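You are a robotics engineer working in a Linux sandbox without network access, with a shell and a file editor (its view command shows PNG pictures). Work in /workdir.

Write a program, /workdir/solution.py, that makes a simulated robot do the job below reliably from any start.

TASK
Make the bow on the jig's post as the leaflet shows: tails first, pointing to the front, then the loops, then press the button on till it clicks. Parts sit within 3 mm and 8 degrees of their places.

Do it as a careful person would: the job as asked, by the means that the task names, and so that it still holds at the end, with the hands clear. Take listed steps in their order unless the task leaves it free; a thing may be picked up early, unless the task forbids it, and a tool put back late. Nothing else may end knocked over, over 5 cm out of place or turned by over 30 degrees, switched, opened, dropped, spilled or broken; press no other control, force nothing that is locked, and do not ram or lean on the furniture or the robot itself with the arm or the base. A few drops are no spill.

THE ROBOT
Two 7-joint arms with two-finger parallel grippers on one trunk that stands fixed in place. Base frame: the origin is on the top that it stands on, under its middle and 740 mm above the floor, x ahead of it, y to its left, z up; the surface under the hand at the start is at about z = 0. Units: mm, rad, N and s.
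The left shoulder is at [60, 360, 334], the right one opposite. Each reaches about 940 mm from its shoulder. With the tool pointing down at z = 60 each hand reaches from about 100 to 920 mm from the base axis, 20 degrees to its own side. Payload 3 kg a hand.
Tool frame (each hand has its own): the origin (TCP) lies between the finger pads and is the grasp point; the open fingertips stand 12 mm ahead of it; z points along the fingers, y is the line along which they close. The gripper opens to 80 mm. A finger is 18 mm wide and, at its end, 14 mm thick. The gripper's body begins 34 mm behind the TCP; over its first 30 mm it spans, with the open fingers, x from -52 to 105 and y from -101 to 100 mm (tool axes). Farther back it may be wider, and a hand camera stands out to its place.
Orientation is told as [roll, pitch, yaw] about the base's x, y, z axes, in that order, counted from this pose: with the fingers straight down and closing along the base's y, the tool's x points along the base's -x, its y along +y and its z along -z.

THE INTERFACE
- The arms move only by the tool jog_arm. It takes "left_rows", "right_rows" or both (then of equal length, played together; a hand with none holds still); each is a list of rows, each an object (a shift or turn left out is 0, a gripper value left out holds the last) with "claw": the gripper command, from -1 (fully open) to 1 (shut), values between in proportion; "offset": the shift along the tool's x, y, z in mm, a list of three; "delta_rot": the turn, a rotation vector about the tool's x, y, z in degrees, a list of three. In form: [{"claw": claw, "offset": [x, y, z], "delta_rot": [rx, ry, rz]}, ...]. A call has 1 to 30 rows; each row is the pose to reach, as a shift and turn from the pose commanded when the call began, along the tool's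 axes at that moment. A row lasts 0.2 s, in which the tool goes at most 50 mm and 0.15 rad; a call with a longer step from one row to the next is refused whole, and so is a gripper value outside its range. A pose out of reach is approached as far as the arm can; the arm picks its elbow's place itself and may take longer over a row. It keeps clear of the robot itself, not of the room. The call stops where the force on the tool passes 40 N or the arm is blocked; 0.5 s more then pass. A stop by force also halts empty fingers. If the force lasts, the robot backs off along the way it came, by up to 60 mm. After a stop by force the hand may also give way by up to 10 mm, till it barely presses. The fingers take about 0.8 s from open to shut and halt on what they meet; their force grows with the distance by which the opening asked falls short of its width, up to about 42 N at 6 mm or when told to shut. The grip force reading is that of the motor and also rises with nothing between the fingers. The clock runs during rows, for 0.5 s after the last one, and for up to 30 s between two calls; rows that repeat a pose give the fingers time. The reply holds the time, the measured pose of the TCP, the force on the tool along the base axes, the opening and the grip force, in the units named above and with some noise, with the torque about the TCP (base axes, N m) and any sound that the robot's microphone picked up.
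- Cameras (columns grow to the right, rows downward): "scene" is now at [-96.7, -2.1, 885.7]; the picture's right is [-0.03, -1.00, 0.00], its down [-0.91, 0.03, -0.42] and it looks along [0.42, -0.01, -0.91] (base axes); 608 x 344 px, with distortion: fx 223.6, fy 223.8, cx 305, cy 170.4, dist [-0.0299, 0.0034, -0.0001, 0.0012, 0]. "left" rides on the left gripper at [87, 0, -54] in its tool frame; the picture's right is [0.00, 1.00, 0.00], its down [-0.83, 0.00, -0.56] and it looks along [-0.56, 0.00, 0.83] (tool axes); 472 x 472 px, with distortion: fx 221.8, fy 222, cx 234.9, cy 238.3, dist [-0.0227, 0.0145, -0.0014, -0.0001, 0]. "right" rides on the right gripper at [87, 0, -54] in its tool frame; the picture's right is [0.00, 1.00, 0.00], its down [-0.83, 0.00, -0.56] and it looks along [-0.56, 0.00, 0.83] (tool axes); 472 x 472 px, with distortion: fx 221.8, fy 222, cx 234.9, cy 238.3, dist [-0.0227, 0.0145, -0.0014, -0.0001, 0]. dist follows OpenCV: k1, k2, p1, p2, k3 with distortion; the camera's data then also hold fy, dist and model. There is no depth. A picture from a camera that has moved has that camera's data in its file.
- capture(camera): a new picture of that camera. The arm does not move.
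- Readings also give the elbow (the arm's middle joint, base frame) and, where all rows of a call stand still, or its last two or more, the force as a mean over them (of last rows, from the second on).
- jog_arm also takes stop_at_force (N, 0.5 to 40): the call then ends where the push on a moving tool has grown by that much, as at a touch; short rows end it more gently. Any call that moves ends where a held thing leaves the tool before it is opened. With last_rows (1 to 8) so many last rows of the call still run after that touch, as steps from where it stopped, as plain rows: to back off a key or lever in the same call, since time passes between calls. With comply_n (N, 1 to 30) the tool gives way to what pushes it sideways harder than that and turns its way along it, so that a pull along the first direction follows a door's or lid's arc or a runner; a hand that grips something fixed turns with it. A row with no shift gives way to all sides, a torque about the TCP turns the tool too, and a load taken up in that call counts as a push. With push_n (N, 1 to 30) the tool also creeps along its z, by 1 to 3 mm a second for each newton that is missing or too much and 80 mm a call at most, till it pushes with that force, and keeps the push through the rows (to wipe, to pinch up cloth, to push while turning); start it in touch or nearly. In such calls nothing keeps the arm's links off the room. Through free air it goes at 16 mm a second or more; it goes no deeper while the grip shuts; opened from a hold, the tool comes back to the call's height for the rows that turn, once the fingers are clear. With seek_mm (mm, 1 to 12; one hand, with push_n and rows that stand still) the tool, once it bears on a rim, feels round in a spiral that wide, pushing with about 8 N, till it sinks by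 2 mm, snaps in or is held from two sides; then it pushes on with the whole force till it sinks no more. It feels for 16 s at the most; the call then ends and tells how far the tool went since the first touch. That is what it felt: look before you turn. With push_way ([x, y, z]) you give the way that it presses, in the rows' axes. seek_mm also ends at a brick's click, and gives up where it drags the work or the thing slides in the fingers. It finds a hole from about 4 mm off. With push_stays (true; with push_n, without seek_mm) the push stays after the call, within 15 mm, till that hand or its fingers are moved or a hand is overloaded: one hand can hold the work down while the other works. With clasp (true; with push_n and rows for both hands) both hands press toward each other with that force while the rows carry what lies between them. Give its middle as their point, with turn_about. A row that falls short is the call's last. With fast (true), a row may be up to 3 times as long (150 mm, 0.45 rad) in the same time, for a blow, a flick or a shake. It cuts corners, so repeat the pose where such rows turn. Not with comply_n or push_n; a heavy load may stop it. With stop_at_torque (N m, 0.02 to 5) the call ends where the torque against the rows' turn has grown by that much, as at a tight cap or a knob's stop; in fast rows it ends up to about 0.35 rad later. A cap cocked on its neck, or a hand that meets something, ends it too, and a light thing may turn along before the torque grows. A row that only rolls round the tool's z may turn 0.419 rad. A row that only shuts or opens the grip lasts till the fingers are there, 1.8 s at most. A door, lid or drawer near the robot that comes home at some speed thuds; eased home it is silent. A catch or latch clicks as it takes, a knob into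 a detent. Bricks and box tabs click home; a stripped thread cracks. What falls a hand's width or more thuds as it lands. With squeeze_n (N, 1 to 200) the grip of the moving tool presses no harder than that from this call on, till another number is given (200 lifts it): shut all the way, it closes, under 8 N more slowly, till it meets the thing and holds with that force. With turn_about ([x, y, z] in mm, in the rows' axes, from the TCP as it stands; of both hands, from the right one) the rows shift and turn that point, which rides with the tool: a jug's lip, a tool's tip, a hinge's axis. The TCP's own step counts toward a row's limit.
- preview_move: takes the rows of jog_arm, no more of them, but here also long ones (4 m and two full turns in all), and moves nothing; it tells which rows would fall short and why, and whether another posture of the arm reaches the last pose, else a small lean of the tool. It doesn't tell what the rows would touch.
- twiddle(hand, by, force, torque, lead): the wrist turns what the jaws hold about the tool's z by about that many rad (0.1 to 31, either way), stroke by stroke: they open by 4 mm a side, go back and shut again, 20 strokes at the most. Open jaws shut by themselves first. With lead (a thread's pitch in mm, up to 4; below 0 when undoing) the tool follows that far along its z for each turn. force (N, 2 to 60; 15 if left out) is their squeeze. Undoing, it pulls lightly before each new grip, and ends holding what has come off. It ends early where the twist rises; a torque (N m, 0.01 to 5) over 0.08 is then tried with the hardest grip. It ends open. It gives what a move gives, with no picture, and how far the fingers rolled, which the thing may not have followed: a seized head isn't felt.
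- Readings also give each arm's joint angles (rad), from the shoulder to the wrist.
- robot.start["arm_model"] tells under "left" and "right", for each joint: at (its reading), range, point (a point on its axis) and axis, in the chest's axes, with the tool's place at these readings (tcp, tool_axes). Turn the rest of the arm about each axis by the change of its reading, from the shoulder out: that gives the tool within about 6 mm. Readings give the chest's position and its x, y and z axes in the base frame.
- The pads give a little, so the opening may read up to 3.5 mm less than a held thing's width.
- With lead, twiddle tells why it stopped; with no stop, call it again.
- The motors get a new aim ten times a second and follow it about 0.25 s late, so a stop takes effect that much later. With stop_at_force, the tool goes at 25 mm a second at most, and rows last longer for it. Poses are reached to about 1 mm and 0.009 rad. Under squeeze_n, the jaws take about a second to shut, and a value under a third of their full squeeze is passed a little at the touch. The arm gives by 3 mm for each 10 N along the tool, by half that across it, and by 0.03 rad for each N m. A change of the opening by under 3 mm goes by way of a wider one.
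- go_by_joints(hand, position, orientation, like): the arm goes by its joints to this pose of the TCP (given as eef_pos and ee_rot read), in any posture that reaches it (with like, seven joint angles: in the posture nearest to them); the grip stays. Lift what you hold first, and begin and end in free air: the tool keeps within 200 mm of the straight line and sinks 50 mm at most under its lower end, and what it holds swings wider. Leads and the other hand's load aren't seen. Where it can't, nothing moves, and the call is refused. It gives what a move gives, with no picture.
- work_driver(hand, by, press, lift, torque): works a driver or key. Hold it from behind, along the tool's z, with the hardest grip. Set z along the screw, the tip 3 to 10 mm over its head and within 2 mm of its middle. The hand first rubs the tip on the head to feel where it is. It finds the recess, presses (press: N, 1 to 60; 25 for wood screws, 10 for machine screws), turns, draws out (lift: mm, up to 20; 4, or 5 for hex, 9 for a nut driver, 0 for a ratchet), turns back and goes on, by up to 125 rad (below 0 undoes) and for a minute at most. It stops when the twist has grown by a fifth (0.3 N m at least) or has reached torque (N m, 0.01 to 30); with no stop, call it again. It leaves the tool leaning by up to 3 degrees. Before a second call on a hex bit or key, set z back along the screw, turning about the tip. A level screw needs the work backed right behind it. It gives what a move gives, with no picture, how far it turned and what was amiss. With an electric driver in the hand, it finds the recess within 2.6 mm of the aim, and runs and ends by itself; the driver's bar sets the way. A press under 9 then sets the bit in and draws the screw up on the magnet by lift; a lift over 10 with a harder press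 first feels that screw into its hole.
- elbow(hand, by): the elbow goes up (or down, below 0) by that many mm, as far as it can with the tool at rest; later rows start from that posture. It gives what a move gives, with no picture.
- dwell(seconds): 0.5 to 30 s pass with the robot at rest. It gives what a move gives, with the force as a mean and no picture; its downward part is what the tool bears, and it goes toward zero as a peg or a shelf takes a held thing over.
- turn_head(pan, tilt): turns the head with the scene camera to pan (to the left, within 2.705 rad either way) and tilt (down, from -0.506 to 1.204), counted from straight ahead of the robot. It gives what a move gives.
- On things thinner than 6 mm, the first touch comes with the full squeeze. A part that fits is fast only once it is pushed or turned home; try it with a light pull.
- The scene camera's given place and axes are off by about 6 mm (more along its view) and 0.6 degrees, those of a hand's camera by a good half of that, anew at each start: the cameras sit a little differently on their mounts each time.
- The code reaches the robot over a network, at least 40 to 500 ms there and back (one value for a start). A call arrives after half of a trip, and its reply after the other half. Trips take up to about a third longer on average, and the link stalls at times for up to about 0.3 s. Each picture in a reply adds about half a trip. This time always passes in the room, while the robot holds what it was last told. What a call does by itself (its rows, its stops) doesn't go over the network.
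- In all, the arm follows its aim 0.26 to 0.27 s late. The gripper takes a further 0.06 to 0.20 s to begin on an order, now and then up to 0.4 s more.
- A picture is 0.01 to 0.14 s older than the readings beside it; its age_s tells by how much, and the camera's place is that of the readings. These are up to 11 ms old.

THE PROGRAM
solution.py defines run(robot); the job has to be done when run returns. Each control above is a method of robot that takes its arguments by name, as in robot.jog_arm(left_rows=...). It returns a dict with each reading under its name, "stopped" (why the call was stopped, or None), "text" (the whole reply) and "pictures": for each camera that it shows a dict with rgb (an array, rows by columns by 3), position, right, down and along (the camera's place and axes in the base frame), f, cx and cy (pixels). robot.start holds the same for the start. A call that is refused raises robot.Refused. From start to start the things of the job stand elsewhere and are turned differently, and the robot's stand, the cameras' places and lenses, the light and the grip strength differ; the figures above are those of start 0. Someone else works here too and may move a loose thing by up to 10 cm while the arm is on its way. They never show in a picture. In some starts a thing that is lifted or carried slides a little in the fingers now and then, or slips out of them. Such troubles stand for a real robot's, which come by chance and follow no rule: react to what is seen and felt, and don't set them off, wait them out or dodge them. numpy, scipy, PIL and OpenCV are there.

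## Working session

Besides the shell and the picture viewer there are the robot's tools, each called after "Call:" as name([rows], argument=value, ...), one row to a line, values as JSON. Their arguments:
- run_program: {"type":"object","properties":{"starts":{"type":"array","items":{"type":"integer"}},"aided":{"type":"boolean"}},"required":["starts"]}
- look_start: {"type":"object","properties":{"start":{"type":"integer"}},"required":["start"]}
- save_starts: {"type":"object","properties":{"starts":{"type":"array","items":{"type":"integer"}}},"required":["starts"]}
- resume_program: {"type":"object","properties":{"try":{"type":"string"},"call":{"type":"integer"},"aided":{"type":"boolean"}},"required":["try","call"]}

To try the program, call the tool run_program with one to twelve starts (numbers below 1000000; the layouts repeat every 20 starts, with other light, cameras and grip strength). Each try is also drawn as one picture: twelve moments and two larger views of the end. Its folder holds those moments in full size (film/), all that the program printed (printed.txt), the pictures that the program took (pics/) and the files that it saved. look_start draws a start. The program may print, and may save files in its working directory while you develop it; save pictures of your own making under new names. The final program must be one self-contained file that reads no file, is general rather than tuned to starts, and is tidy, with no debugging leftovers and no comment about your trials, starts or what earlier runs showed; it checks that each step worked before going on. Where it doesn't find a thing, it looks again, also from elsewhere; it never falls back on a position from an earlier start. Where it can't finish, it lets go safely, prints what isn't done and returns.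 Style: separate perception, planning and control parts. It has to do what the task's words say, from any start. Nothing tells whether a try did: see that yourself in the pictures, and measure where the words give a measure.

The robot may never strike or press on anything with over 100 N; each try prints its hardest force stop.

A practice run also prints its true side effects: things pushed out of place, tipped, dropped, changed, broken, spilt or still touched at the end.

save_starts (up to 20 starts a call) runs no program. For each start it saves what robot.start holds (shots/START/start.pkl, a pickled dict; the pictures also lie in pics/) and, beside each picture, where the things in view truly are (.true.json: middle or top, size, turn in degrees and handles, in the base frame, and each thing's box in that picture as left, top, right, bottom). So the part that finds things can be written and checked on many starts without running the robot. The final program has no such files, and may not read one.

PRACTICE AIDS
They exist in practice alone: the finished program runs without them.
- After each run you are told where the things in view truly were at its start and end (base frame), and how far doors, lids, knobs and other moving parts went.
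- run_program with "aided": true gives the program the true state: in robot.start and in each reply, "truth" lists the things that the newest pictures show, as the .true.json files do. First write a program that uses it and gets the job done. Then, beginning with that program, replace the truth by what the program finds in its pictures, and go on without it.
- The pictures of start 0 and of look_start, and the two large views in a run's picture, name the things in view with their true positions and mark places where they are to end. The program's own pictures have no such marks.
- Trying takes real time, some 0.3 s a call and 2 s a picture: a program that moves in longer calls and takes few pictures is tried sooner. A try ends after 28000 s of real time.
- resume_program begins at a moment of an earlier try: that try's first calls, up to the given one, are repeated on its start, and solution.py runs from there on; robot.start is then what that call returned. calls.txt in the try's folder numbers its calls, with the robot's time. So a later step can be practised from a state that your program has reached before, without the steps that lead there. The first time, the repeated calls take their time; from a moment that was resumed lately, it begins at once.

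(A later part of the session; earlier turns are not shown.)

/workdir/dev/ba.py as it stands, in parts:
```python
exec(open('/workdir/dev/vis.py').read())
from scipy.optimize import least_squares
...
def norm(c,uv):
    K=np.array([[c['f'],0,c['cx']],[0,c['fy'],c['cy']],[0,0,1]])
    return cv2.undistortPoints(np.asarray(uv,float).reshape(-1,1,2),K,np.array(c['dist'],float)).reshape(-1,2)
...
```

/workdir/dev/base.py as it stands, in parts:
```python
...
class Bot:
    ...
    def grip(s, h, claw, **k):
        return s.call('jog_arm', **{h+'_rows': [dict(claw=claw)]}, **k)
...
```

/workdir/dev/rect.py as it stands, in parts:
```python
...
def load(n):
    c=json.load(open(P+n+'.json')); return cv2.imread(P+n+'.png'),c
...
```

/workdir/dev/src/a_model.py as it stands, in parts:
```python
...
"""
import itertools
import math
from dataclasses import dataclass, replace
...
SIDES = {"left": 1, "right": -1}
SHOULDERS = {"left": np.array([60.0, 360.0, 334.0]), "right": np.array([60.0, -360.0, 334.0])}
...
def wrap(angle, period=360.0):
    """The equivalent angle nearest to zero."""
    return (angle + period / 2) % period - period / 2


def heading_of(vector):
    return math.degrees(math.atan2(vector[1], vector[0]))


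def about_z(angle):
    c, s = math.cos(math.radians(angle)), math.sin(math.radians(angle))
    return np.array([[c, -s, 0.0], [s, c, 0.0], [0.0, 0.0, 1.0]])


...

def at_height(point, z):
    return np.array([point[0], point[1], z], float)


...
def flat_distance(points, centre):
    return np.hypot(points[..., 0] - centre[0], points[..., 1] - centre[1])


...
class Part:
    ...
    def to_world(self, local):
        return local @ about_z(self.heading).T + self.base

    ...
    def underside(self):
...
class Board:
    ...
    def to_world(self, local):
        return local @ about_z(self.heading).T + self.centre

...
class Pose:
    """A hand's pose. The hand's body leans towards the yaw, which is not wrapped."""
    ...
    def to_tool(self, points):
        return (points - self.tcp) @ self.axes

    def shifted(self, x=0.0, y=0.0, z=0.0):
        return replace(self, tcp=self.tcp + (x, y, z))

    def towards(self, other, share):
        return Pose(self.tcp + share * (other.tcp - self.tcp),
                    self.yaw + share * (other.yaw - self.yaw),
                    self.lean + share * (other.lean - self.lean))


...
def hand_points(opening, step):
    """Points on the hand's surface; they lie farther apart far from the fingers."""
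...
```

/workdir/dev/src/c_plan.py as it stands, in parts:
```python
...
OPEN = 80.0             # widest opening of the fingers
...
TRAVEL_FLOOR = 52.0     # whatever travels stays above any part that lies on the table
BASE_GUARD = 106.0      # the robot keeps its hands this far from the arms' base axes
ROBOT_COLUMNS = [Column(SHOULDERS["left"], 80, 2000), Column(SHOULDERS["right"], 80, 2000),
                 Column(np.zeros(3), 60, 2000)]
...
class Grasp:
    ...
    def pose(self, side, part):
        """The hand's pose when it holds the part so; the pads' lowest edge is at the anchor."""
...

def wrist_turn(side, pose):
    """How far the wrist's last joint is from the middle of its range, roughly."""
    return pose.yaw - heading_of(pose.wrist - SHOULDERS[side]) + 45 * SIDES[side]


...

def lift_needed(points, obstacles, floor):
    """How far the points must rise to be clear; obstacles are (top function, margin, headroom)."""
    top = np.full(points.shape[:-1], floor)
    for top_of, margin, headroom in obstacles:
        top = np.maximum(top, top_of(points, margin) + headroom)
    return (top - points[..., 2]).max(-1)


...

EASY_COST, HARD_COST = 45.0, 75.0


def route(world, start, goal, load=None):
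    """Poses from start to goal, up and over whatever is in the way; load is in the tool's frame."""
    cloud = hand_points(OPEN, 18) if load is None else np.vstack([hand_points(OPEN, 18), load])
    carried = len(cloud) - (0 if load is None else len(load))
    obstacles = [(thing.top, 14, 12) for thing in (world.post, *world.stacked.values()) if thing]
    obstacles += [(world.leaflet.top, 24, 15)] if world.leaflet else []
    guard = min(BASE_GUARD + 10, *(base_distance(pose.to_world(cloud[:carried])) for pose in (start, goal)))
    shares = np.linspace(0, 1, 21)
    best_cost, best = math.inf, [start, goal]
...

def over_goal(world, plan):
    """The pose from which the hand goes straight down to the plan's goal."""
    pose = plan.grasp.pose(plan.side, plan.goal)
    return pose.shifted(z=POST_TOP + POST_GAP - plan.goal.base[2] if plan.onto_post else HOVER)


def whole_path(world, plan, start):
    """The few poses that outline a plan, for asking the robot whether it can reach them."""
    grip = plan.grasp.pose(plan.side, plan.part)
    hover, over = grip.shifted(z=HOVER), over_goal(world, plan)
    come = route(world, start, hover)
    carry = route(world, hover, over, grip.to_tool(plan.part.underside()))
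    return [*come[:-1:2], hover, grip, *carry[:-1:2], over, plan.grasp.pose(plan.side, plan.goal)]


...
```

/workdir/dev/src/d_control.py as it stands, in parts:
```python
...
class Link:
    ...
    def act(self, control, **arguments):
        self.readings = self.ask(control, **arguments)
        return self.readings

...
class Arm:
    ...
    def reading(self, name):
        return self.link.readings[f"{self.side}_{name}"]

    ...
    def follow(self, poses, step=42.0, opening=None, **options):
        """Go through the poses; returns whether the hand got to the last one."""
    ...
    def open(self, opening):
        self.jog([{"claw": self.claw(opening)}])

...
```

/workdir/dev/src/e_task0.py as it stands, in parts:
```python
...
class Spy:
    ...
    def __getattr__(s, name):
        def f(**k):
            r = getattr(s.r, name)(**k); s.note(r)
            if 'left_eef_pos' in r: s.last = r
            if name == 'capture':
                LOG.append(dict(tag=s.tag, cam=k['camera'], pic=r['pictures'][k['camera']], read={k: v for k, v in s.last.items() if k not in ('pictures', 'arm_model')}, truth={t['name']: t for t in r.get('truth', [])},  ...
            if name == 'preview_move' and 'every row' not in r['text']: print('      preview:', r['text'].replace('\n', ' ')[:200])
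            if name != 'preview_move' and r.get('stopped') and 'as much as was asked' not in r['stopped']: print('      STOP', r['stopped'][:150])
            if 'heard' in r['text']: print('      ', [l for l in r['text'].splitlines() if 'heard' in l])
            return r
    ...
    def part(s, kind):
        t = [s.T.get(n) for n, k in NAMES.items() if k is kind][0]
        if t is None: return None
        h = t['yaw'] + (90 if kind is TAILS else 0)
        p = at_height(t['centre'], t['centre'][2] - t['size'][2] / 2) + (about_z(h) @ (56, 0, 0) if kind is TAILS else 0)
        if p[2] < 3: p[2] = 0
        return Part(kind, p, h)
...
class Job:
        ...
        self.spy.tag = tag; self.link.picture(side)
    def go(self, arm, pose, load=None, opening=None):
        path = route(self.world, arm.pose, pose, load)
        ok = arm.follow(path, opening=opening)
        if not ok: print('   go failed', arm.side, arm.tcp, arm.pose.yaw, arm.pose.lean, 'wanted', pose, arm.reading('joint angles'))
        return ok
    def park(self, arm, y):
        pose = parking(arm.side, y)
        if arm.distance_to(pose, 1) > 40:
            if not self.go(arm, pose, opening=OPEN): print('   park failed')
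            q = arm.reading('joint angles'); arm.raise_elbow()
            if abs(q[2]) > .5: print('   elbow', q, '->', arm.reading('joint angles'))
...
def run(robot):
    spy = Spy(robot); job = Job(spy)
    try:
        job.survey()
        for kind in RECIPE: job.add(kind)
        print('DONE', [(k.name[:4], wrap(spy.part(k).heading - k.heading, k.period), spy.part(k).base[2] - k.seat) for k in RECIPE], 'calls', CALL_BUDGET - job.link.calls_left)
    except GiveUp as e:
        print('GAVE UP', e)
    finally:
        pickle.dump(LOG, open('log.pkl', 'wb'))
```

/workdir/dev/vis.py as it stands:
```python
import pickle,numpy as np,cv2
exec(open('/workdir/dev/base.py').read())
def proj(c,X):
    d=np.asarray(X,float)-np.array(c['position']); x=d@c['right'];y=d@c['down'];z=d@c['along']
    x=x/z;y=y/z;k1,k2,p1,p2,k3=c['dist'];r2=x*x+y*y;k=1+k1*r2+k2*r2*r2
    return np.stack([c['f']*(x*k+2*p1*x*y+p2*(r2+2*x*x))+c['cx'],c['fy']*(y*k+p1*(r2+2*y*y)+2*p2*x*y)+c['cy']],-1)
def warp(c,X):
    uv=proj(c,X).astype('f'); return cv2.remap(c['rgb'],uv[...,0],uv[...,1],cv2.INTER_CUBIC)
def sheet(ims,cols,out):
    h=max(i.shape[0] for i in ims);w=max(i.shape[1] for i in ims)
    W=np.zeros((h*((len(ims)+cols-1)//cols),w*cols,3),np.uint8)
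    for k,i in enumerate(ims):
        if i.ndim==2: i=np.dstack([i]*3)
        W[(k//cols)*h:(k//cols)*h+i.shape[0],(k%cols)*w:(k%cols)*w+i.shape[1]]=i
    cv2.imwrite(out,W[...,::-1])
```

```bash
cd /workdir/dev/src; python - <<'EOF'
import re
s=open('c_plan.py').read()
old=s[s.index('def wrist_turn('):s.index('def lift_needed(')]
new='''def posture(side, pose):
    """The arm's stretch, its wrist's bend and its last joint's turn from the middle, with the elbow up."""
    tool, arm = pose.axes, pose.wrist - SHOULDERS[side]
    fingers, forearm = tool[:, 2], unit(at_height(arm, 0))
    for _ in range(3):
        offset = unit(forearm - (forearm @ fingers) * fingers)
        joint = arm - WRIST_OFFSET * offset
        stretch, outwards = np.linalg.norm(joint), unit(at_height(joint, 0))
        cosine = (FOREARM ** 2 + stretch ** 2 - UPPER_ARM ** 2) / (2 * FOREARM * stretch)
        pitch = math.asin(joint[2] / stretch) - math.acos(min(1.0, cosine)) - FOREARM_KINK
        forearm = at_height(outwards * math.cos(pitch), math.sin(pitch))
    below = at_height(outwards * math.sin(pitch), -math.cos(pitch))
    bend = math.degrees(math.atan2(fingers @ below, fingers @ forearm))
    rough = pose.yaw - heading_of(arm)
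    turn = rough + wrap(-heading_of((-offset @ tool[:, 0], offset @ tool[:, 1])) - rough)
    return stretch, bend, turn + 45 * SIDES[side]


def wound(side, pose):
    """The same pose, with the yaw that the wrist reaches without passing its stop."""
    turn = posture(side, pose)[2]
    return replace(pose, yaw=pose.yaw + wrap(turn) - turn)


def base_distance(points):
    return min(flat_distance(points, shoulder).min() for shoulder in SHOULDERS.values())


def awkwardness(side, pose):
    """Grows as the arm nears the end of a joint's range."""
    stretch, bend, turn = posture(side, pose)
    return (0.3 * max(0, stretch - 610) + 0.5 * max(0, 255 - stretch) + 1.0 * max(0, 225 - stretch)
            + 1.2 * max(0, 15 - bend) + 0.03 * abs(turn) + 0.8 * max(0, abs(turn) - 130))


def strain(side, pose):
    """How hard the pose is for that arm; infinite where it is out of reach."""
    stretch, bend, turn = posture(side, pose)
    gap = base_distance(pose.to_world(hand_points(OPEN, 30))) - BASE_GUARD
    if not 170 < stretch < 712 or bend < -25 or abs(turn) > 168 or gap < 0:
        return math.inf
    return awkwardness(side, pose) + 0.8 * max(0, 15 - gap)


'''
s=s.replace(old,new)
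s=s.replace('''ROBOT_COLUMNS =''','''UPPER_ARM, FOREARM, WRIST_OFFSET, FOREARM_KINK = 326.6, 392.8, 88.0, 0.2117
EASY_COST, HARD_COST = 45.0, 75.0
ROBOT_COLUMNS =''',1)
s=s.replace('''EASY_COST, HARD_COST = 45.0, 75.0


def route''','''def route''')
old=s[s.index('def route('):s.index('def over_goal(')]
new='''class Router:
    """Finds paths from start to goal, up and over whatever is in the way."""

    SHARES = np.linspace(0, 1, 21)
    DETOURS = [np.zeros(3)] + [about_z(way) @ (size, 0, 0) for size in (60, 140) for way in range(0, 360, 45)]
    TURNING_PHASES = ((0, 1), (0, 0.6), (0.4, 1), (0.3, 0.7))

    def __init__(self, world, side, start, goal, load=None):
        self.side, self.start, self.goal, self.load = side, start, goal, load
        self.hand = hand_points(OPEN, 18)
        self.obstacles = [(thing.top, 14, 12) for thing in (world.post, *world.stacked.values()) if thing]
        self.obstacles += [(world.leaflet.top, 24, 15)] if world.leaflet else []
        self.guard = min(BASE_GUARD + 10, *(base_distance(pose.to_world(self.hand)) for pose in (start, goal)))

    def paths(self):
        """The paths, best first; each is worked out only when its least possible cost comes up."""
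        ends = [awkwardness(self.side, pose) for pose in (self.start, self.goal)]
        least = max(self.start.tcp[2], self.goal.tcp[2]) + max(ends)
        straight = self.start.tcp[:2] + self.SHARES[:, None] * (self.goal.tcp - self.start.tcp)[:2]
        queue = []
        for detour, phase, upright in itertools.product(self.DETOURS, self.TURNING_PHASES, (False, True)):
            way = straight + np.sin(np.pi * self.SHARES)[:, None] * detour[:2]
            cost = (0.25 * np.linalg.norm(np.diff(way, axis=0), axis=1).sum() + 10 * (1 - phase[1] + phase[0])
                    + upright * (5 if self.load is None else 40))
            heapq.heappush(queue, (cost + least, len(queue), (way, phase, upright), None))
        while queue:
            cost, rank, shape, path = heapq.heappop(queue)
            if path is None:
                extra, path = self.lay_out(*shape)
                heapq.heappush(queue, (cost - least + extra, rank, shape, path))
            else:
                yield path

    def lay_out(self, way, phase, upright):
        """The poses along that way over the table, and what their height and posture cost."""
        turned = np.interp(self.SHARES, phase, (0, 1))
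        leaning = np.interp(self.SHARES, (0, 0.25, 0.75, 1), (1, not upright, not upright, 1))
        poses = [Pose(at_height(place, 0), pose.yaw, pose.lean * share) for place, share, pose
                 in zip(way, leaning, (self.start.towards(self.goal, share) for share in turned))]
        points = np.array([pose.to_world(self.hand) for pose in poses])
        cost = 20 * max(0, self.guard - 1 - base_distance(points))
        need = lift_needed(points, self.obstacles, TRAVEL_FLOOR)
        if self.load is not None:
            points = np.array([pose.to_world(self.load) for pose in poses])
            cost += 20 * max(0, *(column.radius + 15 - flat_distance(points, column.centre).min()
                                  for column in ROBOT_COLUMNS))
            need = np.maximum(need, lift_needed(points, self.obstacles, TRAVEL_FLOOR))
        need = np.max([need, np.r_[need[1:], 0], np.r_[0, need[:-1]]], axis=0)
        need[0], need[-1] = max(need[0], self.start.tcp[2]), max(need[-1], self.goal.tcp[2])
        heights = np.minimum(np.maximum.accumulate(need), np.maximum.accumulate(need[::-1])[::-1])
        heights = np.max(heights - 400 * np.abs(self.SHARES - self.SHARES[:, None]), axis=1)
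        path = [pose.shifted(z=z) for pose, z in zip(poses, heights)] + [self.goal]
        cost += heights.max() + max(awkwardness(self.side, pose) for pose in (self.start, *path[1::2]))
        return cost, path


'''
s=s.replace(old,new)
s=s.replace('''    come = route(world, start, hover)
    carry = route(world, hover, over, grip.to_tool(plan.part.underside()))
''','''    come = next(Router(world, plan.side, start, hover).paths())
    carry = next(Router(world, plan.side, hover, over, grip.to_tool(plan.part.underside())).paths())
''')
open('c_plan.py','w').write(s)
s=open('a_model.py').read()
s=s.replace('import itertools\n','import heapq\nimport itertools\n')
s=s.replace('''def at_height(''','''def unit(vector):
    return vector / np.linalg.norm(vector)


def at_height(''')
open('a_model.py','w').write(s)
EOF
cat a_model.py c_plan.py > /tmp/t.py; cat >> /tmp/t.py <<'EOF'
import pickle
for r in ('017_start0','017_start19'):
    for e in pickle.load(open(f'/workdir/runs/{r}/log.pkl','rb')):
        c=e['cam']
        if c=='scene': continue
        R=e['read']; _,lean,yaw=np.degrees(R[c+'_ee_rot']); p=wound(c,Pose(np.array(R[c+'_eef_pos']),yaw,lean)); q=np.degrees(R[c+'_joint angles'])
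        print(e['tag'][:14].ljust(14),c[0],np.round(posture(c,p)),'q',np.round(q),'turn',np.round((q[6]+45)*SIDES[c]),'awk %.0f'%awkwardness(c,p))
EOF
python /tmp/t.py; cat a_model.py c_plan.py ../plantest.py > /tmp/t2.py; time python /tmp/t2.py
```

```text
start          r [403.  49. -59.] q [  9.  -9.   5. 139.   1.  49.  13.] turn -58.0 awk 2
start          l [472.  56.  71.] q [ 20.  -1.   7. 125.   0.  56.  26.] turn 71.0 awk 2
survey         l [440.  84.  51.] q [ 11. -16.  -4. 132.   1.  84.   7.] turn 52.0 awk 2
survey         r [445.  83. -55.] q [  9. -14.   2. 131.   4.  83.  10.] turn -55.0 awk 2
post           r [415.  35. -97.] q [ 30.  13.  20. 137.   8.  35.  57.] turn -102.0 awk 3
post           r [431.  42. -27.] q [ 26.  15.  26. 133. -16.  43. -11.] turn -34.0 awk 1
post           l [401.  39.  25.] q [ 35.  10.  14. 140. -11.  40. -17.] turn 28.0 awk 1
post           l [384.  33.  94.] q [ 37.   9.  10. 143.  13.  34.  50.] turn 95.0 awk 3
hover tails    l [404.  -6.  58.] q [ -21.   19.   25.  140. -163.    7.  -30.] turn 15.0 awk 27
hover tails    l [428.  61.  32.] q [ -6.  23.  23. 134. -28.  66.  -6.] turn 39.0 awk 1
shut tails     l [437.  55.  35.] q [ -5.  31.  19. 131. -32.  61.  -2.] turn 43.0 awk 1
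over tails     l [508.  75.  59.] q [  9.  30.  35. 118.  -1.  74.  26.] turn 71.0 awk 2
seated tails   l [507.  77.  60.] q [  9.  27.  35. 118.   1.  76.  26.] turn 71.0 awk 2
hover snowflak l [253.  48.  37.] q [ 21.   6.  52. 166. -38.  56.  -3.] turn 42.0 awk 2
shut snowflake l [277.  37.  45.] q [ 26.  25.  40. 160. -56.  57.  12.] turn 57.0 awk 1
over snowflake l [234.  35.  34.] q [ 42.   2.  38. 170. -55.  51.  -9.] turn 36.0 awk 11
put snowflake  l [232.  34.  34.] q [ 46.   2.  34. 170. -56.  50.  -9.] turn 36.0 awk 12
hover snowflak l [211.  25.  63.] q [ 17.  -4.  10. 174.  51.  36.  16.] turn 61.0 awk 38
shut snowflake l [243.  11.  49.] q [ 18.  13.  11. 168.  66.  27.   1.] turn 46.0 awk 12
over snowflake l [480.  65.  39.] q [ 15.  25.  36. 123. -20.  68.   5.] turn 50.0 awk 1
seated snowfla l [480.  68.  39.] q [ 15.  22.  36. 123. -18.  70.   4.] turn 49.0 awk 1
hover striped  r [200.  33. -32.] q [  2. -52. 103. 173.  59.  54. -73.] turn 28.0 awk 54
shut striped l r [231.  18. -47.] q [-14. -53. 122. 168.  71.  46. -78.] turn 33.0 awk 13
over striped l r [275.  40. -32.] q [-20. -55. 104. 160.  54.  59. -69.] turn 24.0 awk 1
start          r [506.  60. -73.] q [ 23.   2.   5. 118.  -0.  61.  28.] turn -73.0 awk 2
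start          l [464.  57.  43.] q [ -2.  -4.   0. 127.   0.  57.  -2.] turn 43.0 awk 1
survey         l [441.  84.  39.] q [ -4. -16.  -2. 132.  -3.  84.  -5.] turn 40.0 awk 1
survey         r [469.  82. -66.] q [ 21. -10.   2. 126.   8.  82.  20.] turn -65.0 awk 2
post           r [ 493.   40. -105.] q [ 43.  23.  13. 121.   6.  40.  65.] turn -110.0 awk 3
post           r [512.  49. -31.] q [ 37.  26.  23. 116. -16.  50.  -5.] turn -40.0 awk 1
post           l [330.  33.  18.] q [ 24.   2.  16. 153. -12.  34. -25.] turn 20.0 awk 1
post           l [321.  31.  85.] q [ 23.   0.  14. 155.  15.  32.  40.] turn 85.0 awk 3
hover tails    l [551.  68.  24.] q [  7.  35.  -1. 107. -19.  69. -22.] turn 23.0 awk 1
shut tails     l [559.  63.  25.] q [  6.  42.  -2. 105. -19.  64. -21.] turn 24.0 awk 1
over tails     l [402.  57.  67.] q [ 18.  12.  12. 140.  23.  59.  23.] turn 68.0 awk 2
seated tails   l [404.  61.  68.] q [ 18.   9.  12. 139.  22.  63.  24.] turn 69.0 awk 2
hover snowflak l [232.  39.  54.] q [-10.  -2. -15. 171.  21.  41.   9.] turn 54.0 awk 13
shut snowflake l [253.  26.  45.] q [-10.  13.  -9. 166.  37.  31.  -3.] turn 42.0 awk 2
over snowflake l [405.  58.  34.] q [ 24.  12.  17. 139. -14.  59.  -8.] turn 37.0 awk 1
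seated snowfla l [405.  62.  34.] q [ 24.   8.  18. 139. -12.  63.  -9.] turn 36.0 awk 1
hover striped  r [256.  37. -37.] q [ 39.   0.  30. 166. -14.  38.  -7.] turn -38.0 awk 1
shut striped l r [272.  26. -43.] q [ 40.  15.  22. 162. -33.  30.   6.] turn -51.0 awk 1
over striped l r [574.  70. -43.] q [ 39.  35.  21. 101. -13.  71.   6.] turn -51.0 awk 1
seated striped r [575.  72. -43.] q [ 39.  34.  22. 101. -12.  74.   6.] turn -51.0 awk 1
hover dotted l r [286.  38. -36.] q [ 21.   4.  14. 161. -16.  39.  -8.] turn -37.0 awk 1
shut dotted lo r [303.  30. -40.] q [ 22.  16.  10. 158. -25.  32.  -1.] turn -44.0 awk 1
over dotted lo r [538.  57. -82.] q [ 34.  30.  20. 111.  11.  57.  45.] turn -90.0 awk 2
seated dotted  r [538.  59. -83.] q [ 34.  28.  20. 111.  12.  59.  45.] turn -90.0 awk 2
hover lime loo r [348.   1. -98.] q [ 45.  18. -22. 149. -31.   1.  63.] turn -108.0 awk 20
put lime loops r [ 319.   -1. -105.] q [ 60.  17. -34. 155. -28.  -1.  65.] turn -110.0 awk 23
hover lime loo r [376.  32. -15.] q [ 13.  15.  19. 144. -33.  37. -24.] turn -21.0 awk 0
shut lime loop r [390.  25. -20.] q [ 16.  25.  14. 141. -41.  32. -17.] turn -28.0 awk 1
over lime loop r [536.  57. -22.] q [ 34.  32.  29. 110. -27.  61. -12.] turn -33.0 awk 1
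seated lime lo r [538.  59. -22.] q [ 34.  30.  29. 109. -25.  63. -13.] turn -32.0 awk 1
hover button   r [310.  21.  -2.] q [  3.   7.  11. 156. -39.  26. -40.] turn -5.0 awk 0
shut button    r [326.  12. -10.] q [  6.  18.   6. 153. -52.  20. -28.] turn -17.0 awk 4
over button    r [529.  54. -21.] q [ 33.  30.  29. 112. -26.  58. -13.] turn -32.0 awk 1
seated button  r [525.  55. -20.] q [ 32.  27.  30. 113. -24.  59. -14.] turn -31.0 awk 1
3858 626 278
0 tai l 190/30 SHIFT[0. 0.]-90.0 c47 z87 t5.1+0.1 | sno l 0/45B SHIFT[ 40. -40.]-30.0 c60 z72 t3.0+0.1 | str r 170/30 d0 c25 z120 t0.6+0.1 | dot r 180/25 d0 c8 z120 t2.3+0.1 | lim r 180/25 d0 c3 z120 t3.5+0.2 | but r 0/15 d0 c1 z133 t0.4+1.2
1 tai l 180/30 SHIFT[-40.   0.]-90.0 c43 z72 t9.1+0.0 | str r 180/18 d0 c14 z119 t1.8+0.1 | dot r 180/25 d0 c13 z120 t2.0+0.1 | lim r 180/-12 d0 c23 z119 t2.4+0.1 | but r 0/-15 d0 c12 z144 t0.4+1.4
2 tai l 10/35 d0 c11 z153 t0.4+0.7 | str r 180/18 d0 c12 z119 t1.9+0.1 | dot r 180/25 d0 c13 z120 t2.5+0.1 | lim l 0/25 d0 c29 z120 t3.1+0.2 | but r 0/-15 d0 c11 z144 t0.6+2.0
3 tai l 180/18 SHIFT[0. 0.]60.0 c59 z71 t5.1+0.0 | sno l 180/45B SHIFT[80.  0.]0.0 c58 z72 t1.5+0.0 | str r 180/30 d0 c22 z120 t0.6+0.1 | dot r 180/25 d0 c6 z120 t1.9+0.1 | lim r 180/25 d0 c2 z120 t2.1+0.1 | but r 0/15 d0 c3 z144 t0.3+0.9
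4 tai l 0/40 d0 c3 z224 t0.3+0.8 | sno l -10/30 d7 c35 z120 t0.5+0.1 | str r 180/25 d0 c3 z120 t2.5+0.1 | dot r 190/25 d0 c12 z120 t2.4+0.1 | lim r 190/25 d0 c7 z120 t2.9+0.2 | but r 0/15 d0 c1 z144 t0.6+1.5
5 tai l 0/40 d0 c4 z120 t0.3+0.0 | sno l -20/30 d7 c55 z120 t0.3+0.1 | str r 0/25 d0 c3 z120 t1.3+0.1 | dot r 180/25 d0 c6 z120 t2.1+0.1 | lim r 180/10 d0 c10 z118 t2.7+0.1 | but r 0/15 d0 c1 z144 t0.3+0.9
6 tai r 10/35 d0 c69 z120 t0.3+0.2 | sno l 160/30 d7 c42 z120 t0.4+0.1 | str r 180/25 d0 c3 z120 t1.4+0.1 | dot r 170/25 d0 c11 z120 t2.8+0.1 | lim r 0/25 d0 c2 z120 t3.7+0.2 | but r 180/30 d0 c15 z195 t0.7+4.3
7 tai l 170/30 SHIFT[ 0. 40.]30.0 c81 z76 t6.1+1.0 | sno l 160/30 d7 c49 z120 t0.6+0.1 | str r 0/25 d0 c4 z120 t2.1+0.2 | dot r 180/25 d0 c7 z120 t3.2+0.2 | lim r -10/25 d0 c13 z131 t3.8+1.2 | but r 0/15 d0 c1 z144 t0.5+1.4
8 tai l 0/30 SHIFT[0. 0.]30.0 c8 z72 t4.5+0.0 | sno l 180/30 d7 c28 z120 t1.3+0.1 | str r 180/45B SHIFT[-40. 160.]0.0 c63 z72 t5.1+0.1 | dot r 180/30 d0 c11 z120 t3.7+0.1 | lim r 180/30 d0 c5 z120 t3.6+0.2 | but r 0/15 d0 c3 z144 t0.9+2.0
9 tai l 0/40 d0 c4 z122 t0.5+0.4 | sno l 160/30 d7 c40 z120 t1.0+0.1 | str r 180/25 d0 c3 z120 t2.5+0.1 | dot r 160/25 d0 c15 z120 t3.1+0.1 | lim r 170/25 d0 c8 z120 t3.0+0.1 | but r 0/0 d0 c9 z142 t0.4+0.8
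10 tai l 0/40 d0 c3 z120 t0.3+0.0 | sno l 0/45B SHIFT[80.  0.]0.0 c59 z72 t2.2+0.1 | str r 180/25 d0 c4 z120 t2.2+0.1 | dot r 180/25 d0 c7 z120 t2.7+0.1 | lim r 180/25 d0 c2 z120 t2.8+0.2 | but r 0/15 d0 c2 z144 t0.5+1.3
11 tai l 0/40 d0 c5 z120 t0.5+0.1 | sno l 180/30 d7 c20 z120 t1.0+0.1 | str r 180/18 d0 c15 z119 t2.3+0.1 | dot r 180/25 d0 c14 z120 t2.7+0.1 | lim r 450/-15PUSH SHIFT[-40.   1.]0.0 c10 z72 t11.2+0.1 | but r 0/-15 d0 c13 z144 t0.5+1.1
12 tai r 180/40 SHIFT[-40.   0.]0.0 c50 z72 t5.1+0.0 | sno l 180/45B SHIFT[80.  0.]0.0 c61 z72 t2.4+0.0 | str r 160/30 d0 c31 z120 t0.7+0.1 | dot r 180/30 d0 c12 z120 t3.0+0.1 | lim r 180/25 d0 c2 z120 t3.0+0.2 | but r 0/15 d0 c1 z144 t0.4+1.6
13 tai l 0/30 SHIFT[0. 0.]-30.0 c6 z72 t2.7+0.0 | str r 180/18 d0 c13 z119 t1.8+0.1 | dot r 180/25 d0 c13 z120 t2.2+0.1 | lim r 180/-12 d0 c24 z119 t2.3+0.1 | but r 0/-15 d0 c14 z144 t0.4+1.1
14 tai l 10/35 d0 c24 z120 t0.7+0.1 | sno l 0/30 d7 c16 z120 t2.2+0.1 | str r 160/30 d0 c24 z120 t0.8+0.1 | dot r 10/30 d0 c15 z120 t2.0+0.1 | lim r 180/25 d0 c4 z120 t2.6+0.1 | but r 0/15 d0 c1 z144 t0.3+1.2
15 tai l 180/45 SHIFT[0. 0.]-30.0 c6 z112 t3.4+0.3 | sno l 0/30 d7 c18 z120 t1.1+0.1 | str r 20/30 d0 c35 z120 t0.4+0.1 | dot r 170/30 d0 c19 z120 t2.1+0.1 | lim r 0/30 d0 c12 z120 t2.4+0.1 | but r 0/15 d0 c1 z144 t0.3+1.3
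16 tai l 0/-12 SHIFT[0. 0.]90.0 c37 z71 t6.0+0.0 | sno l 180/18 d12 c31 z119 t1.7+0.1 | str r 0/25 d0 c9 z120 t1.3+0.1 | dot r 0/25 d0 c8 z120 t1.5+0.1 | lim r 0/45B SHIFT[-40.   0.]0.0 c58 z98 t6.3+0.7 | but r 0/15 d0 c4 z144 t0.3+1.3
17 tai l 180/25 SHIFT[0. 0.]30.0 c67 z72 t3.4+0.0 | sno l 0/30 d7 c27 z120 t0.8+0.1 | str r 180/30 d0 c7 z120 t2.0+0.1 | dot r 180/25 d0 c7 z120 t2.3+0.1 | lim r 180/25 d0 c2 z120 t3.1+0.1 | but r 0/15 d0 c3 z144 t0.4+1.0
18 tai l 10/40 d0 c8 z160 t0.3+0.6 | str r 180/18 d0 c15 z119 t1.6+0.1 | dot r 180/25 d0 c14 z120 t2.1+0.1 | lim l 0/25 d0 c25 z120 t2.6+0.2 | but r 0/-15 d0 c11 z144 t0.4+1.2
19 tai l 10/35 d0 c12 z122 t0.3+0.1 | sno l 180/30 d7 c20 z120 t0.7+0.1 | str r 180/25 d0 c4 z120 t1.4+0.1 | dot r 180/25 d0 c6 z120 t2.6+0.1 | lim l 450/-15PUSH SHIFT[-40.   6.]0.0 c7 z72 t8.4+0.1 | but r 0/15 d0 c2 z144 t0.4+1.2
real	4m47.300s
user	4m33.733s
sys	0m7.721s
```

```bash
cd /workdir; cat > dev/logsheet.py <<'EOF'
import sys,pickle,numpy as np,cv2
exec(open('/workdir/dev/vis.py').read())
out,cols,sc,pat=sys.argv[1],int(sys.argv[2]),float(sys.argv[3]),sys.argv[4]
import re
ims=[]
for r in sys.argv[5:]:
    for e in pickle.load(open(f'/workdir/runs/{r}/log.pkl','rb')):
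        if re.search(pat,e['tag']+' '+e['cam']):
            im=cv2.resize(np.ascontiguousarray(e['pic']['rgb']),None,fx=sc,fy=sc,interpolation=cv2.INTER_AREA if sc<1 else cv2.INTER_CUBIC)
            cv2.putText(im,r[4:]+' '+e['tag'][:14]+' '+e['cam'][0],(2,12),0,.4,(0,255,255),1); ims.append(im)
sheet(ims,cols,out)
EOF
python dev/logsheet.py /tmp/a.png 4 1 '^(survey|post|start scene)' 017_start19; python dev/logsheet.py /tmp/b.png 4 .9 '^(hover|shut|over|seated) (tails|snow|lime|butt)' 017_start19
```

```text
(no output)
```

View /tmp/a.png

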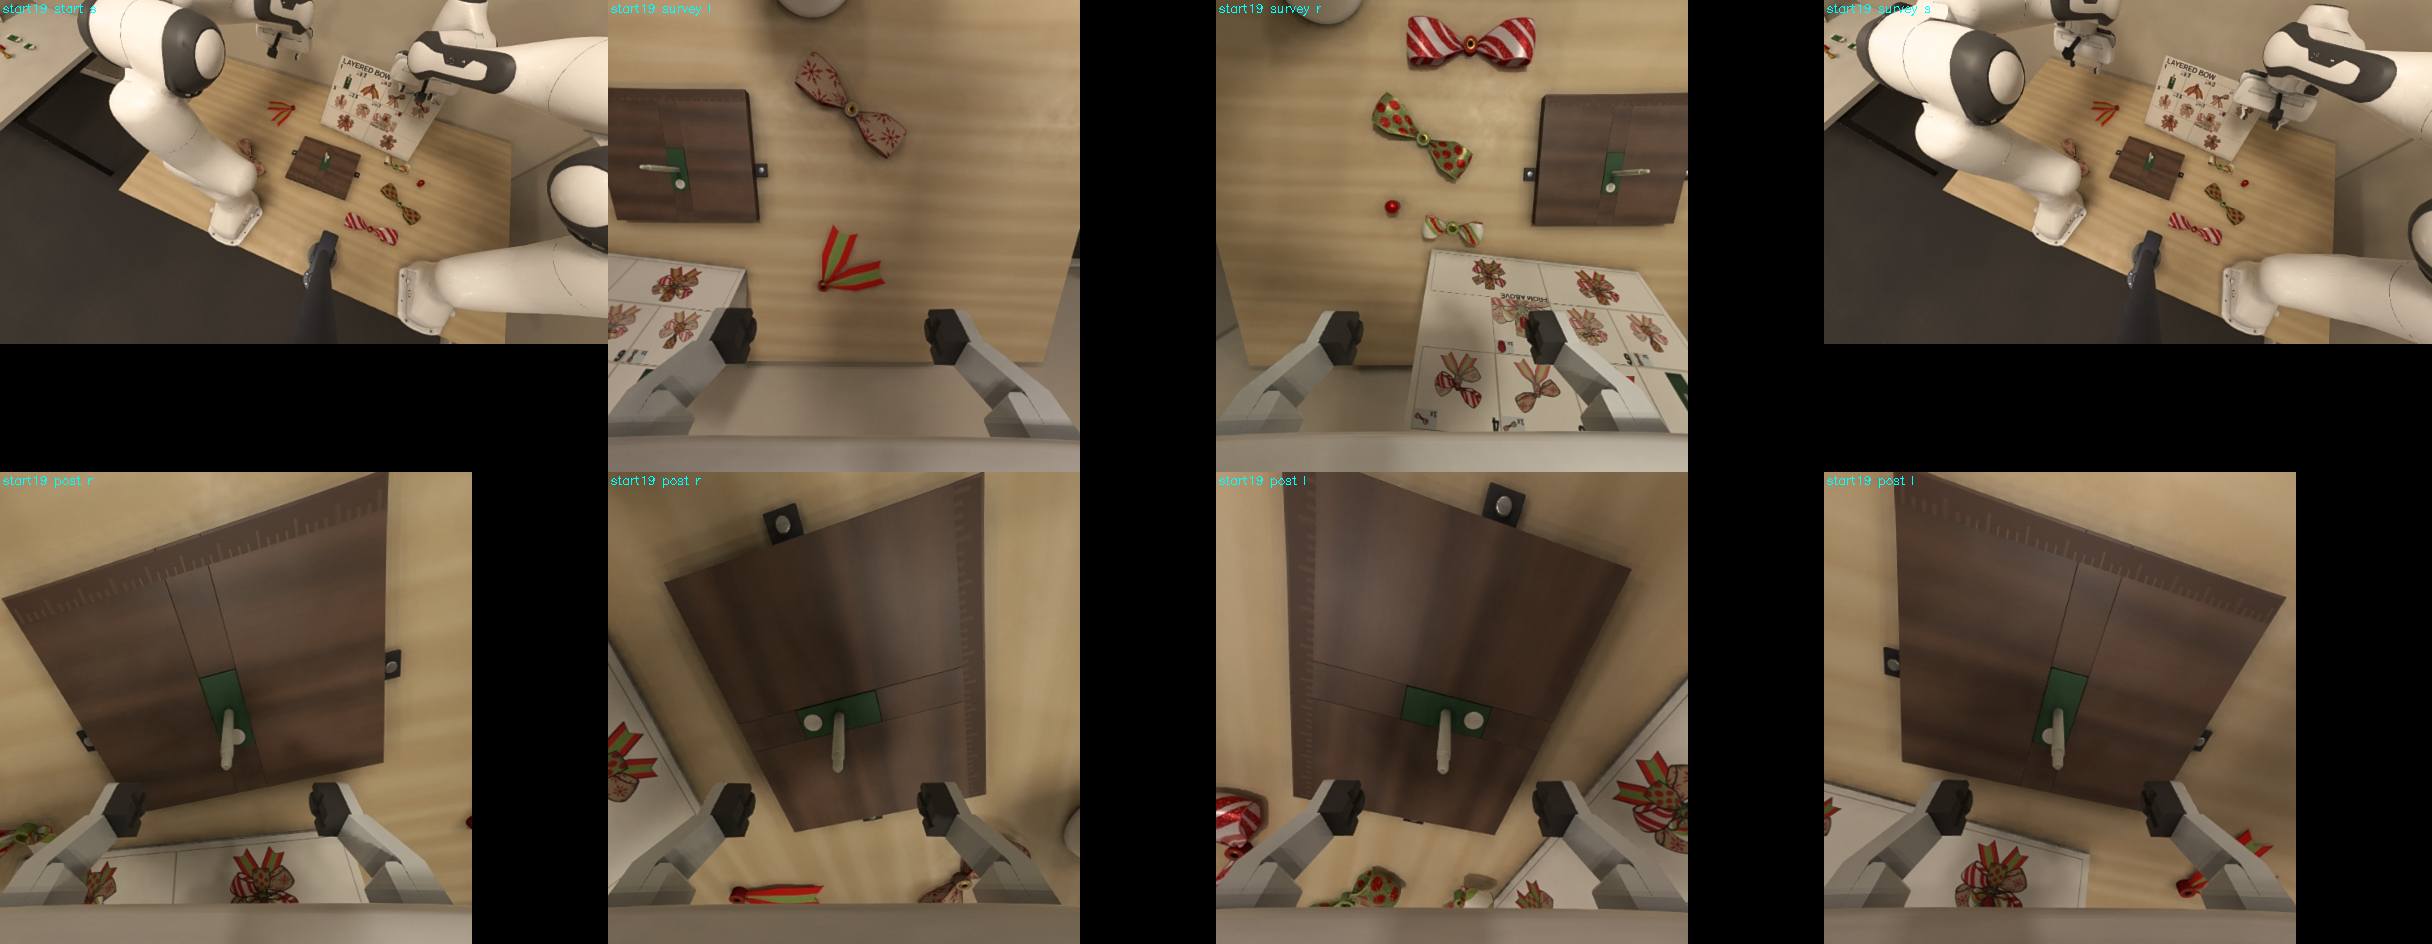

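View /tmp/b.png

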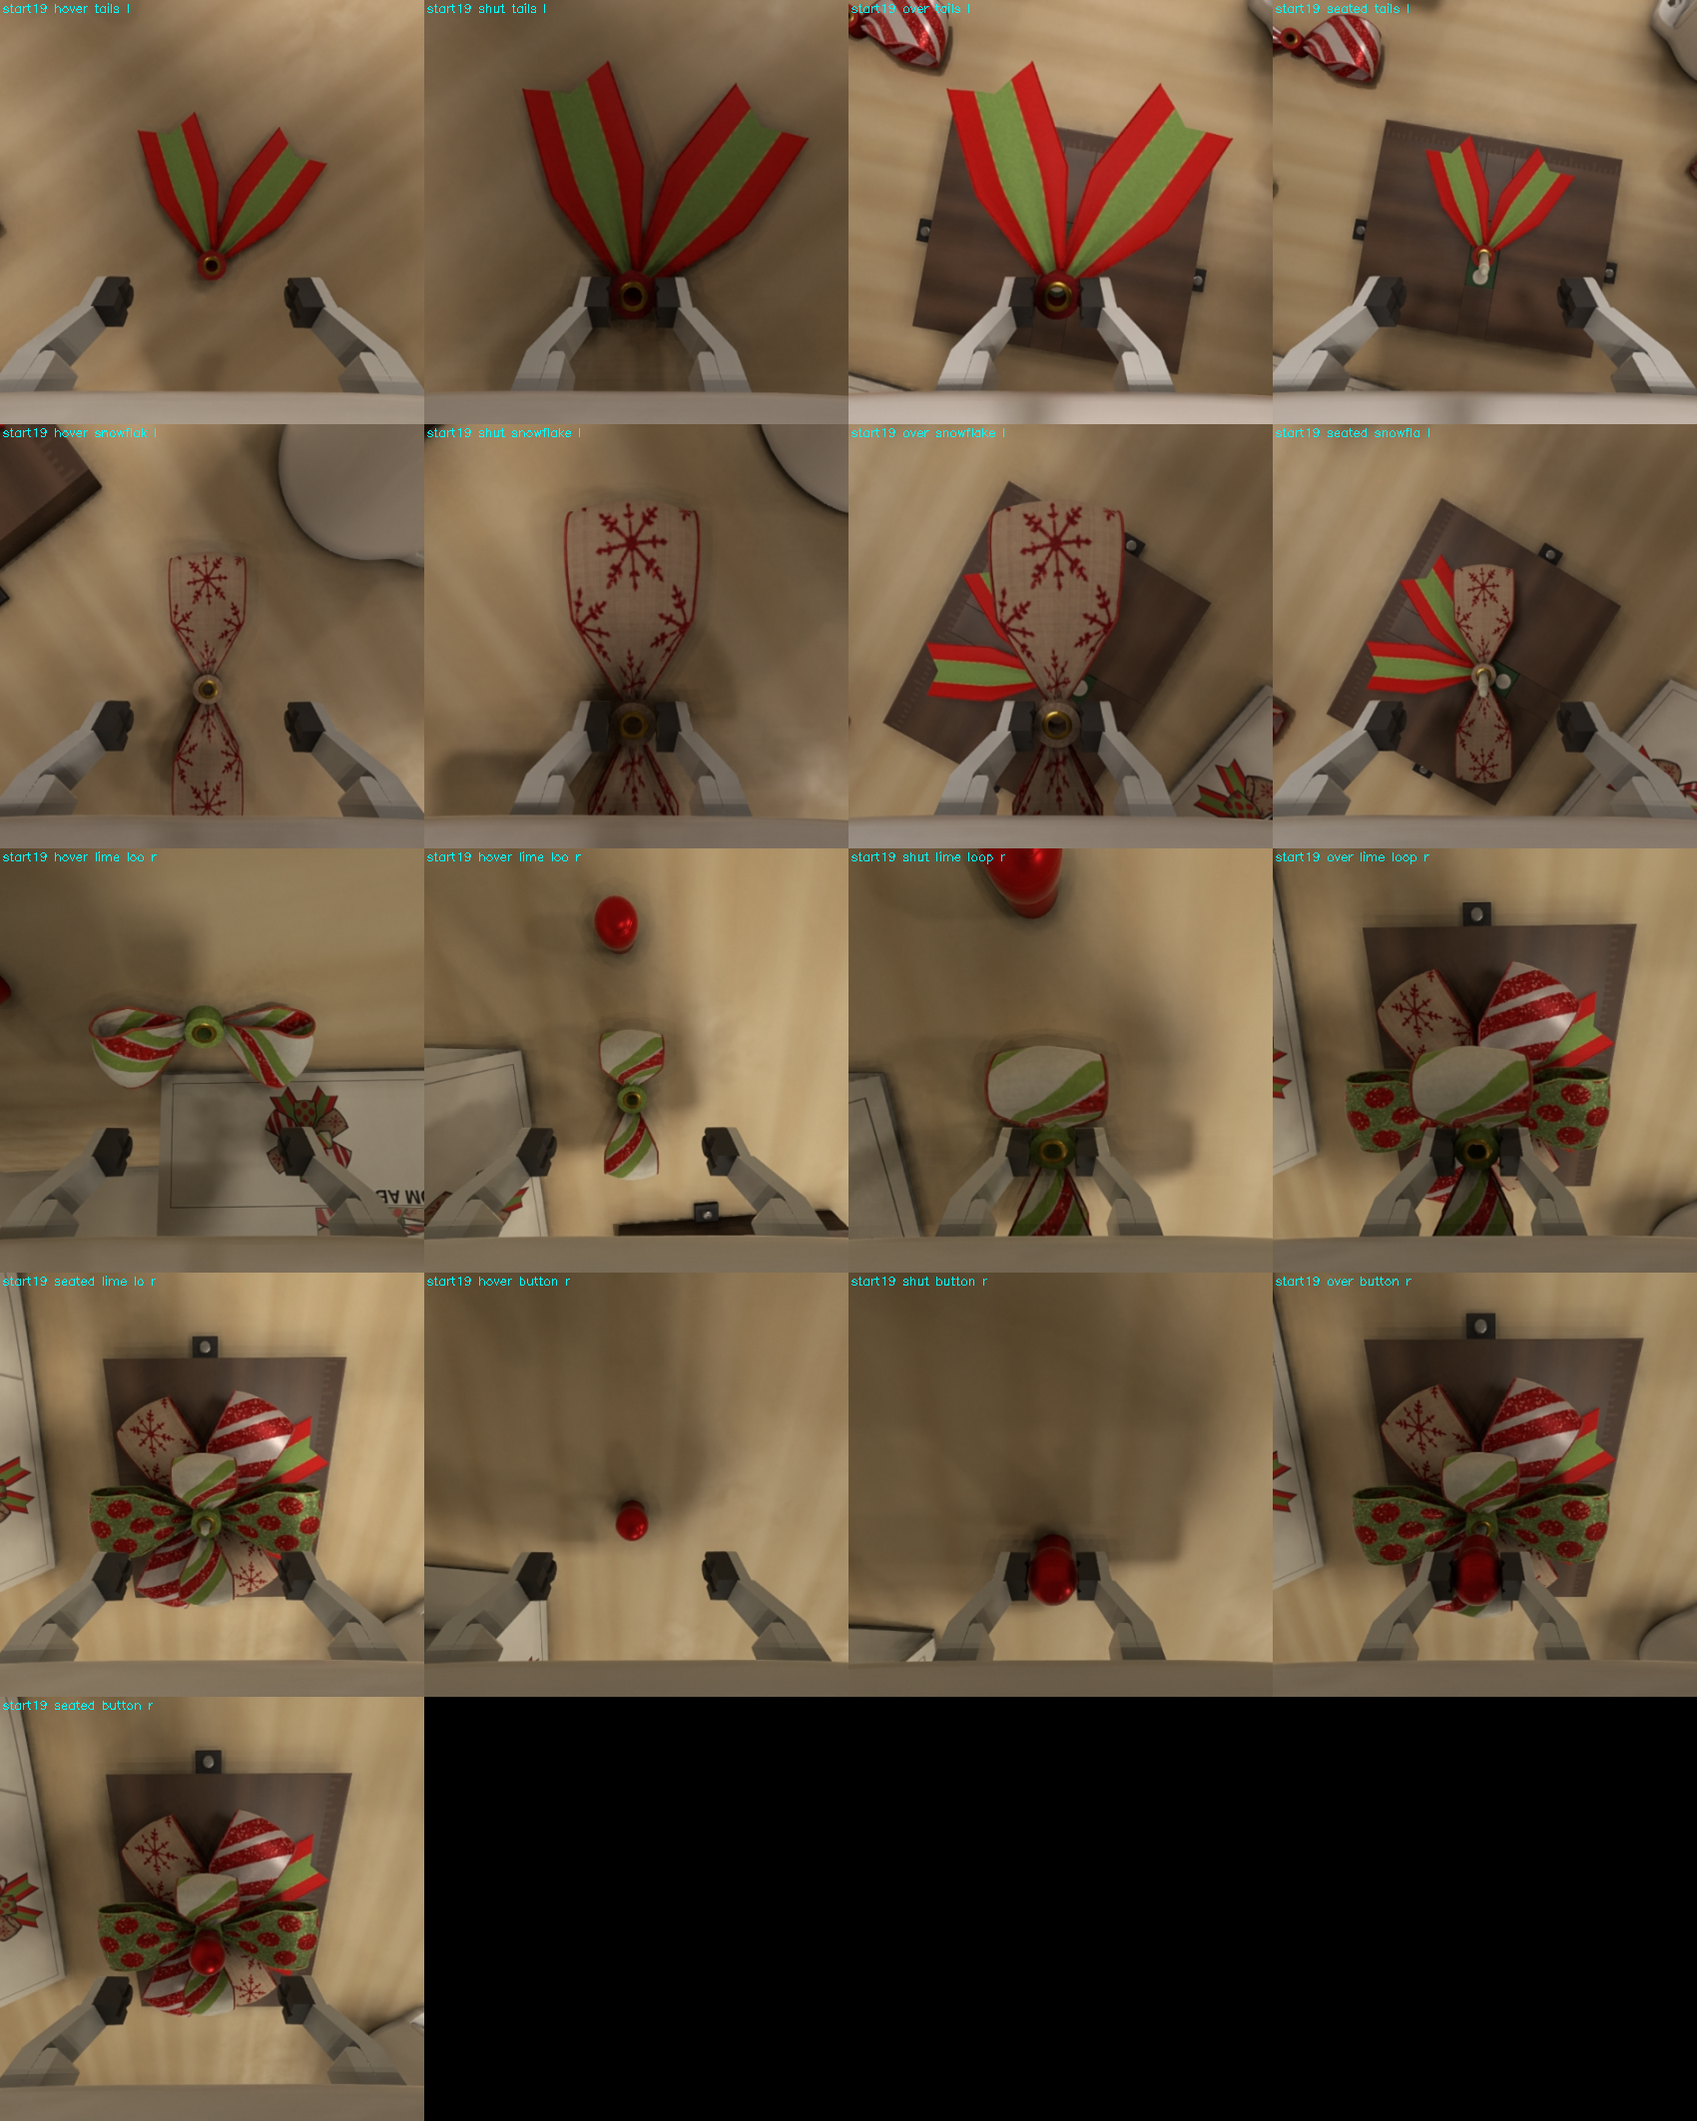

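```bash
cd /workdir/dev/src; python - <<'EOF'
s=open('e_task0.py').read()
old=s[s.index('    def go(self'):s.index('    def park(self')]
new='''    def go(self, arm, pose, load=None, opening=None):
        for attempt in range(3):
            paths = itertools.islice(Router(self.world, arm.side, arm.pose, pose, load).paths(), 0, 15, 3)
            path = next(filter(arm.can_follow, paths), None)
            if path and arm.follow(path, opening=opening): return True
            print('   go failed', 'no path' if path is None else 'on the way', arm.side, arm.tcp, np.round([arm.pose.yaw, arm.pose.lean]), 'wanted', np.round([*pose.tcp, pose.yaw, pose.lean]), arm.reading('joint angles'))
            if path: print('       ', self.link.readings['text'].splitlines()[0][:200])
            self.link.act("elbow", hand=arm.side, by=300); print('    elbow ->', arm.reading('joint angles'))
        return False
'''
s=s.replace(old,new)
s=s.replace("""print('      preview:', r['text'].replace('\\n', ' ')[:200])""","""print('      preview:', r['text'].replace('\\n', ' ').split('(row')[-1][:120])""")
s=s.replace("wrap(spy.part(k).heading - k.heading, k.period), spy.part(k).base[2] - k.seat)","float(wrap(spy.part(k).heading - k.heading, k.period)), float(spy.part(k).base[2] - k.seat))")
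open('e_task0.py','w').write(s)
EOF
cat a_model.py c_plan.py d_control.py e_task0.py > ../../solution.py; python -c "
import sys; sys.path.insert(0,'/workdir'); import solution"
```

```text
(no output)
```

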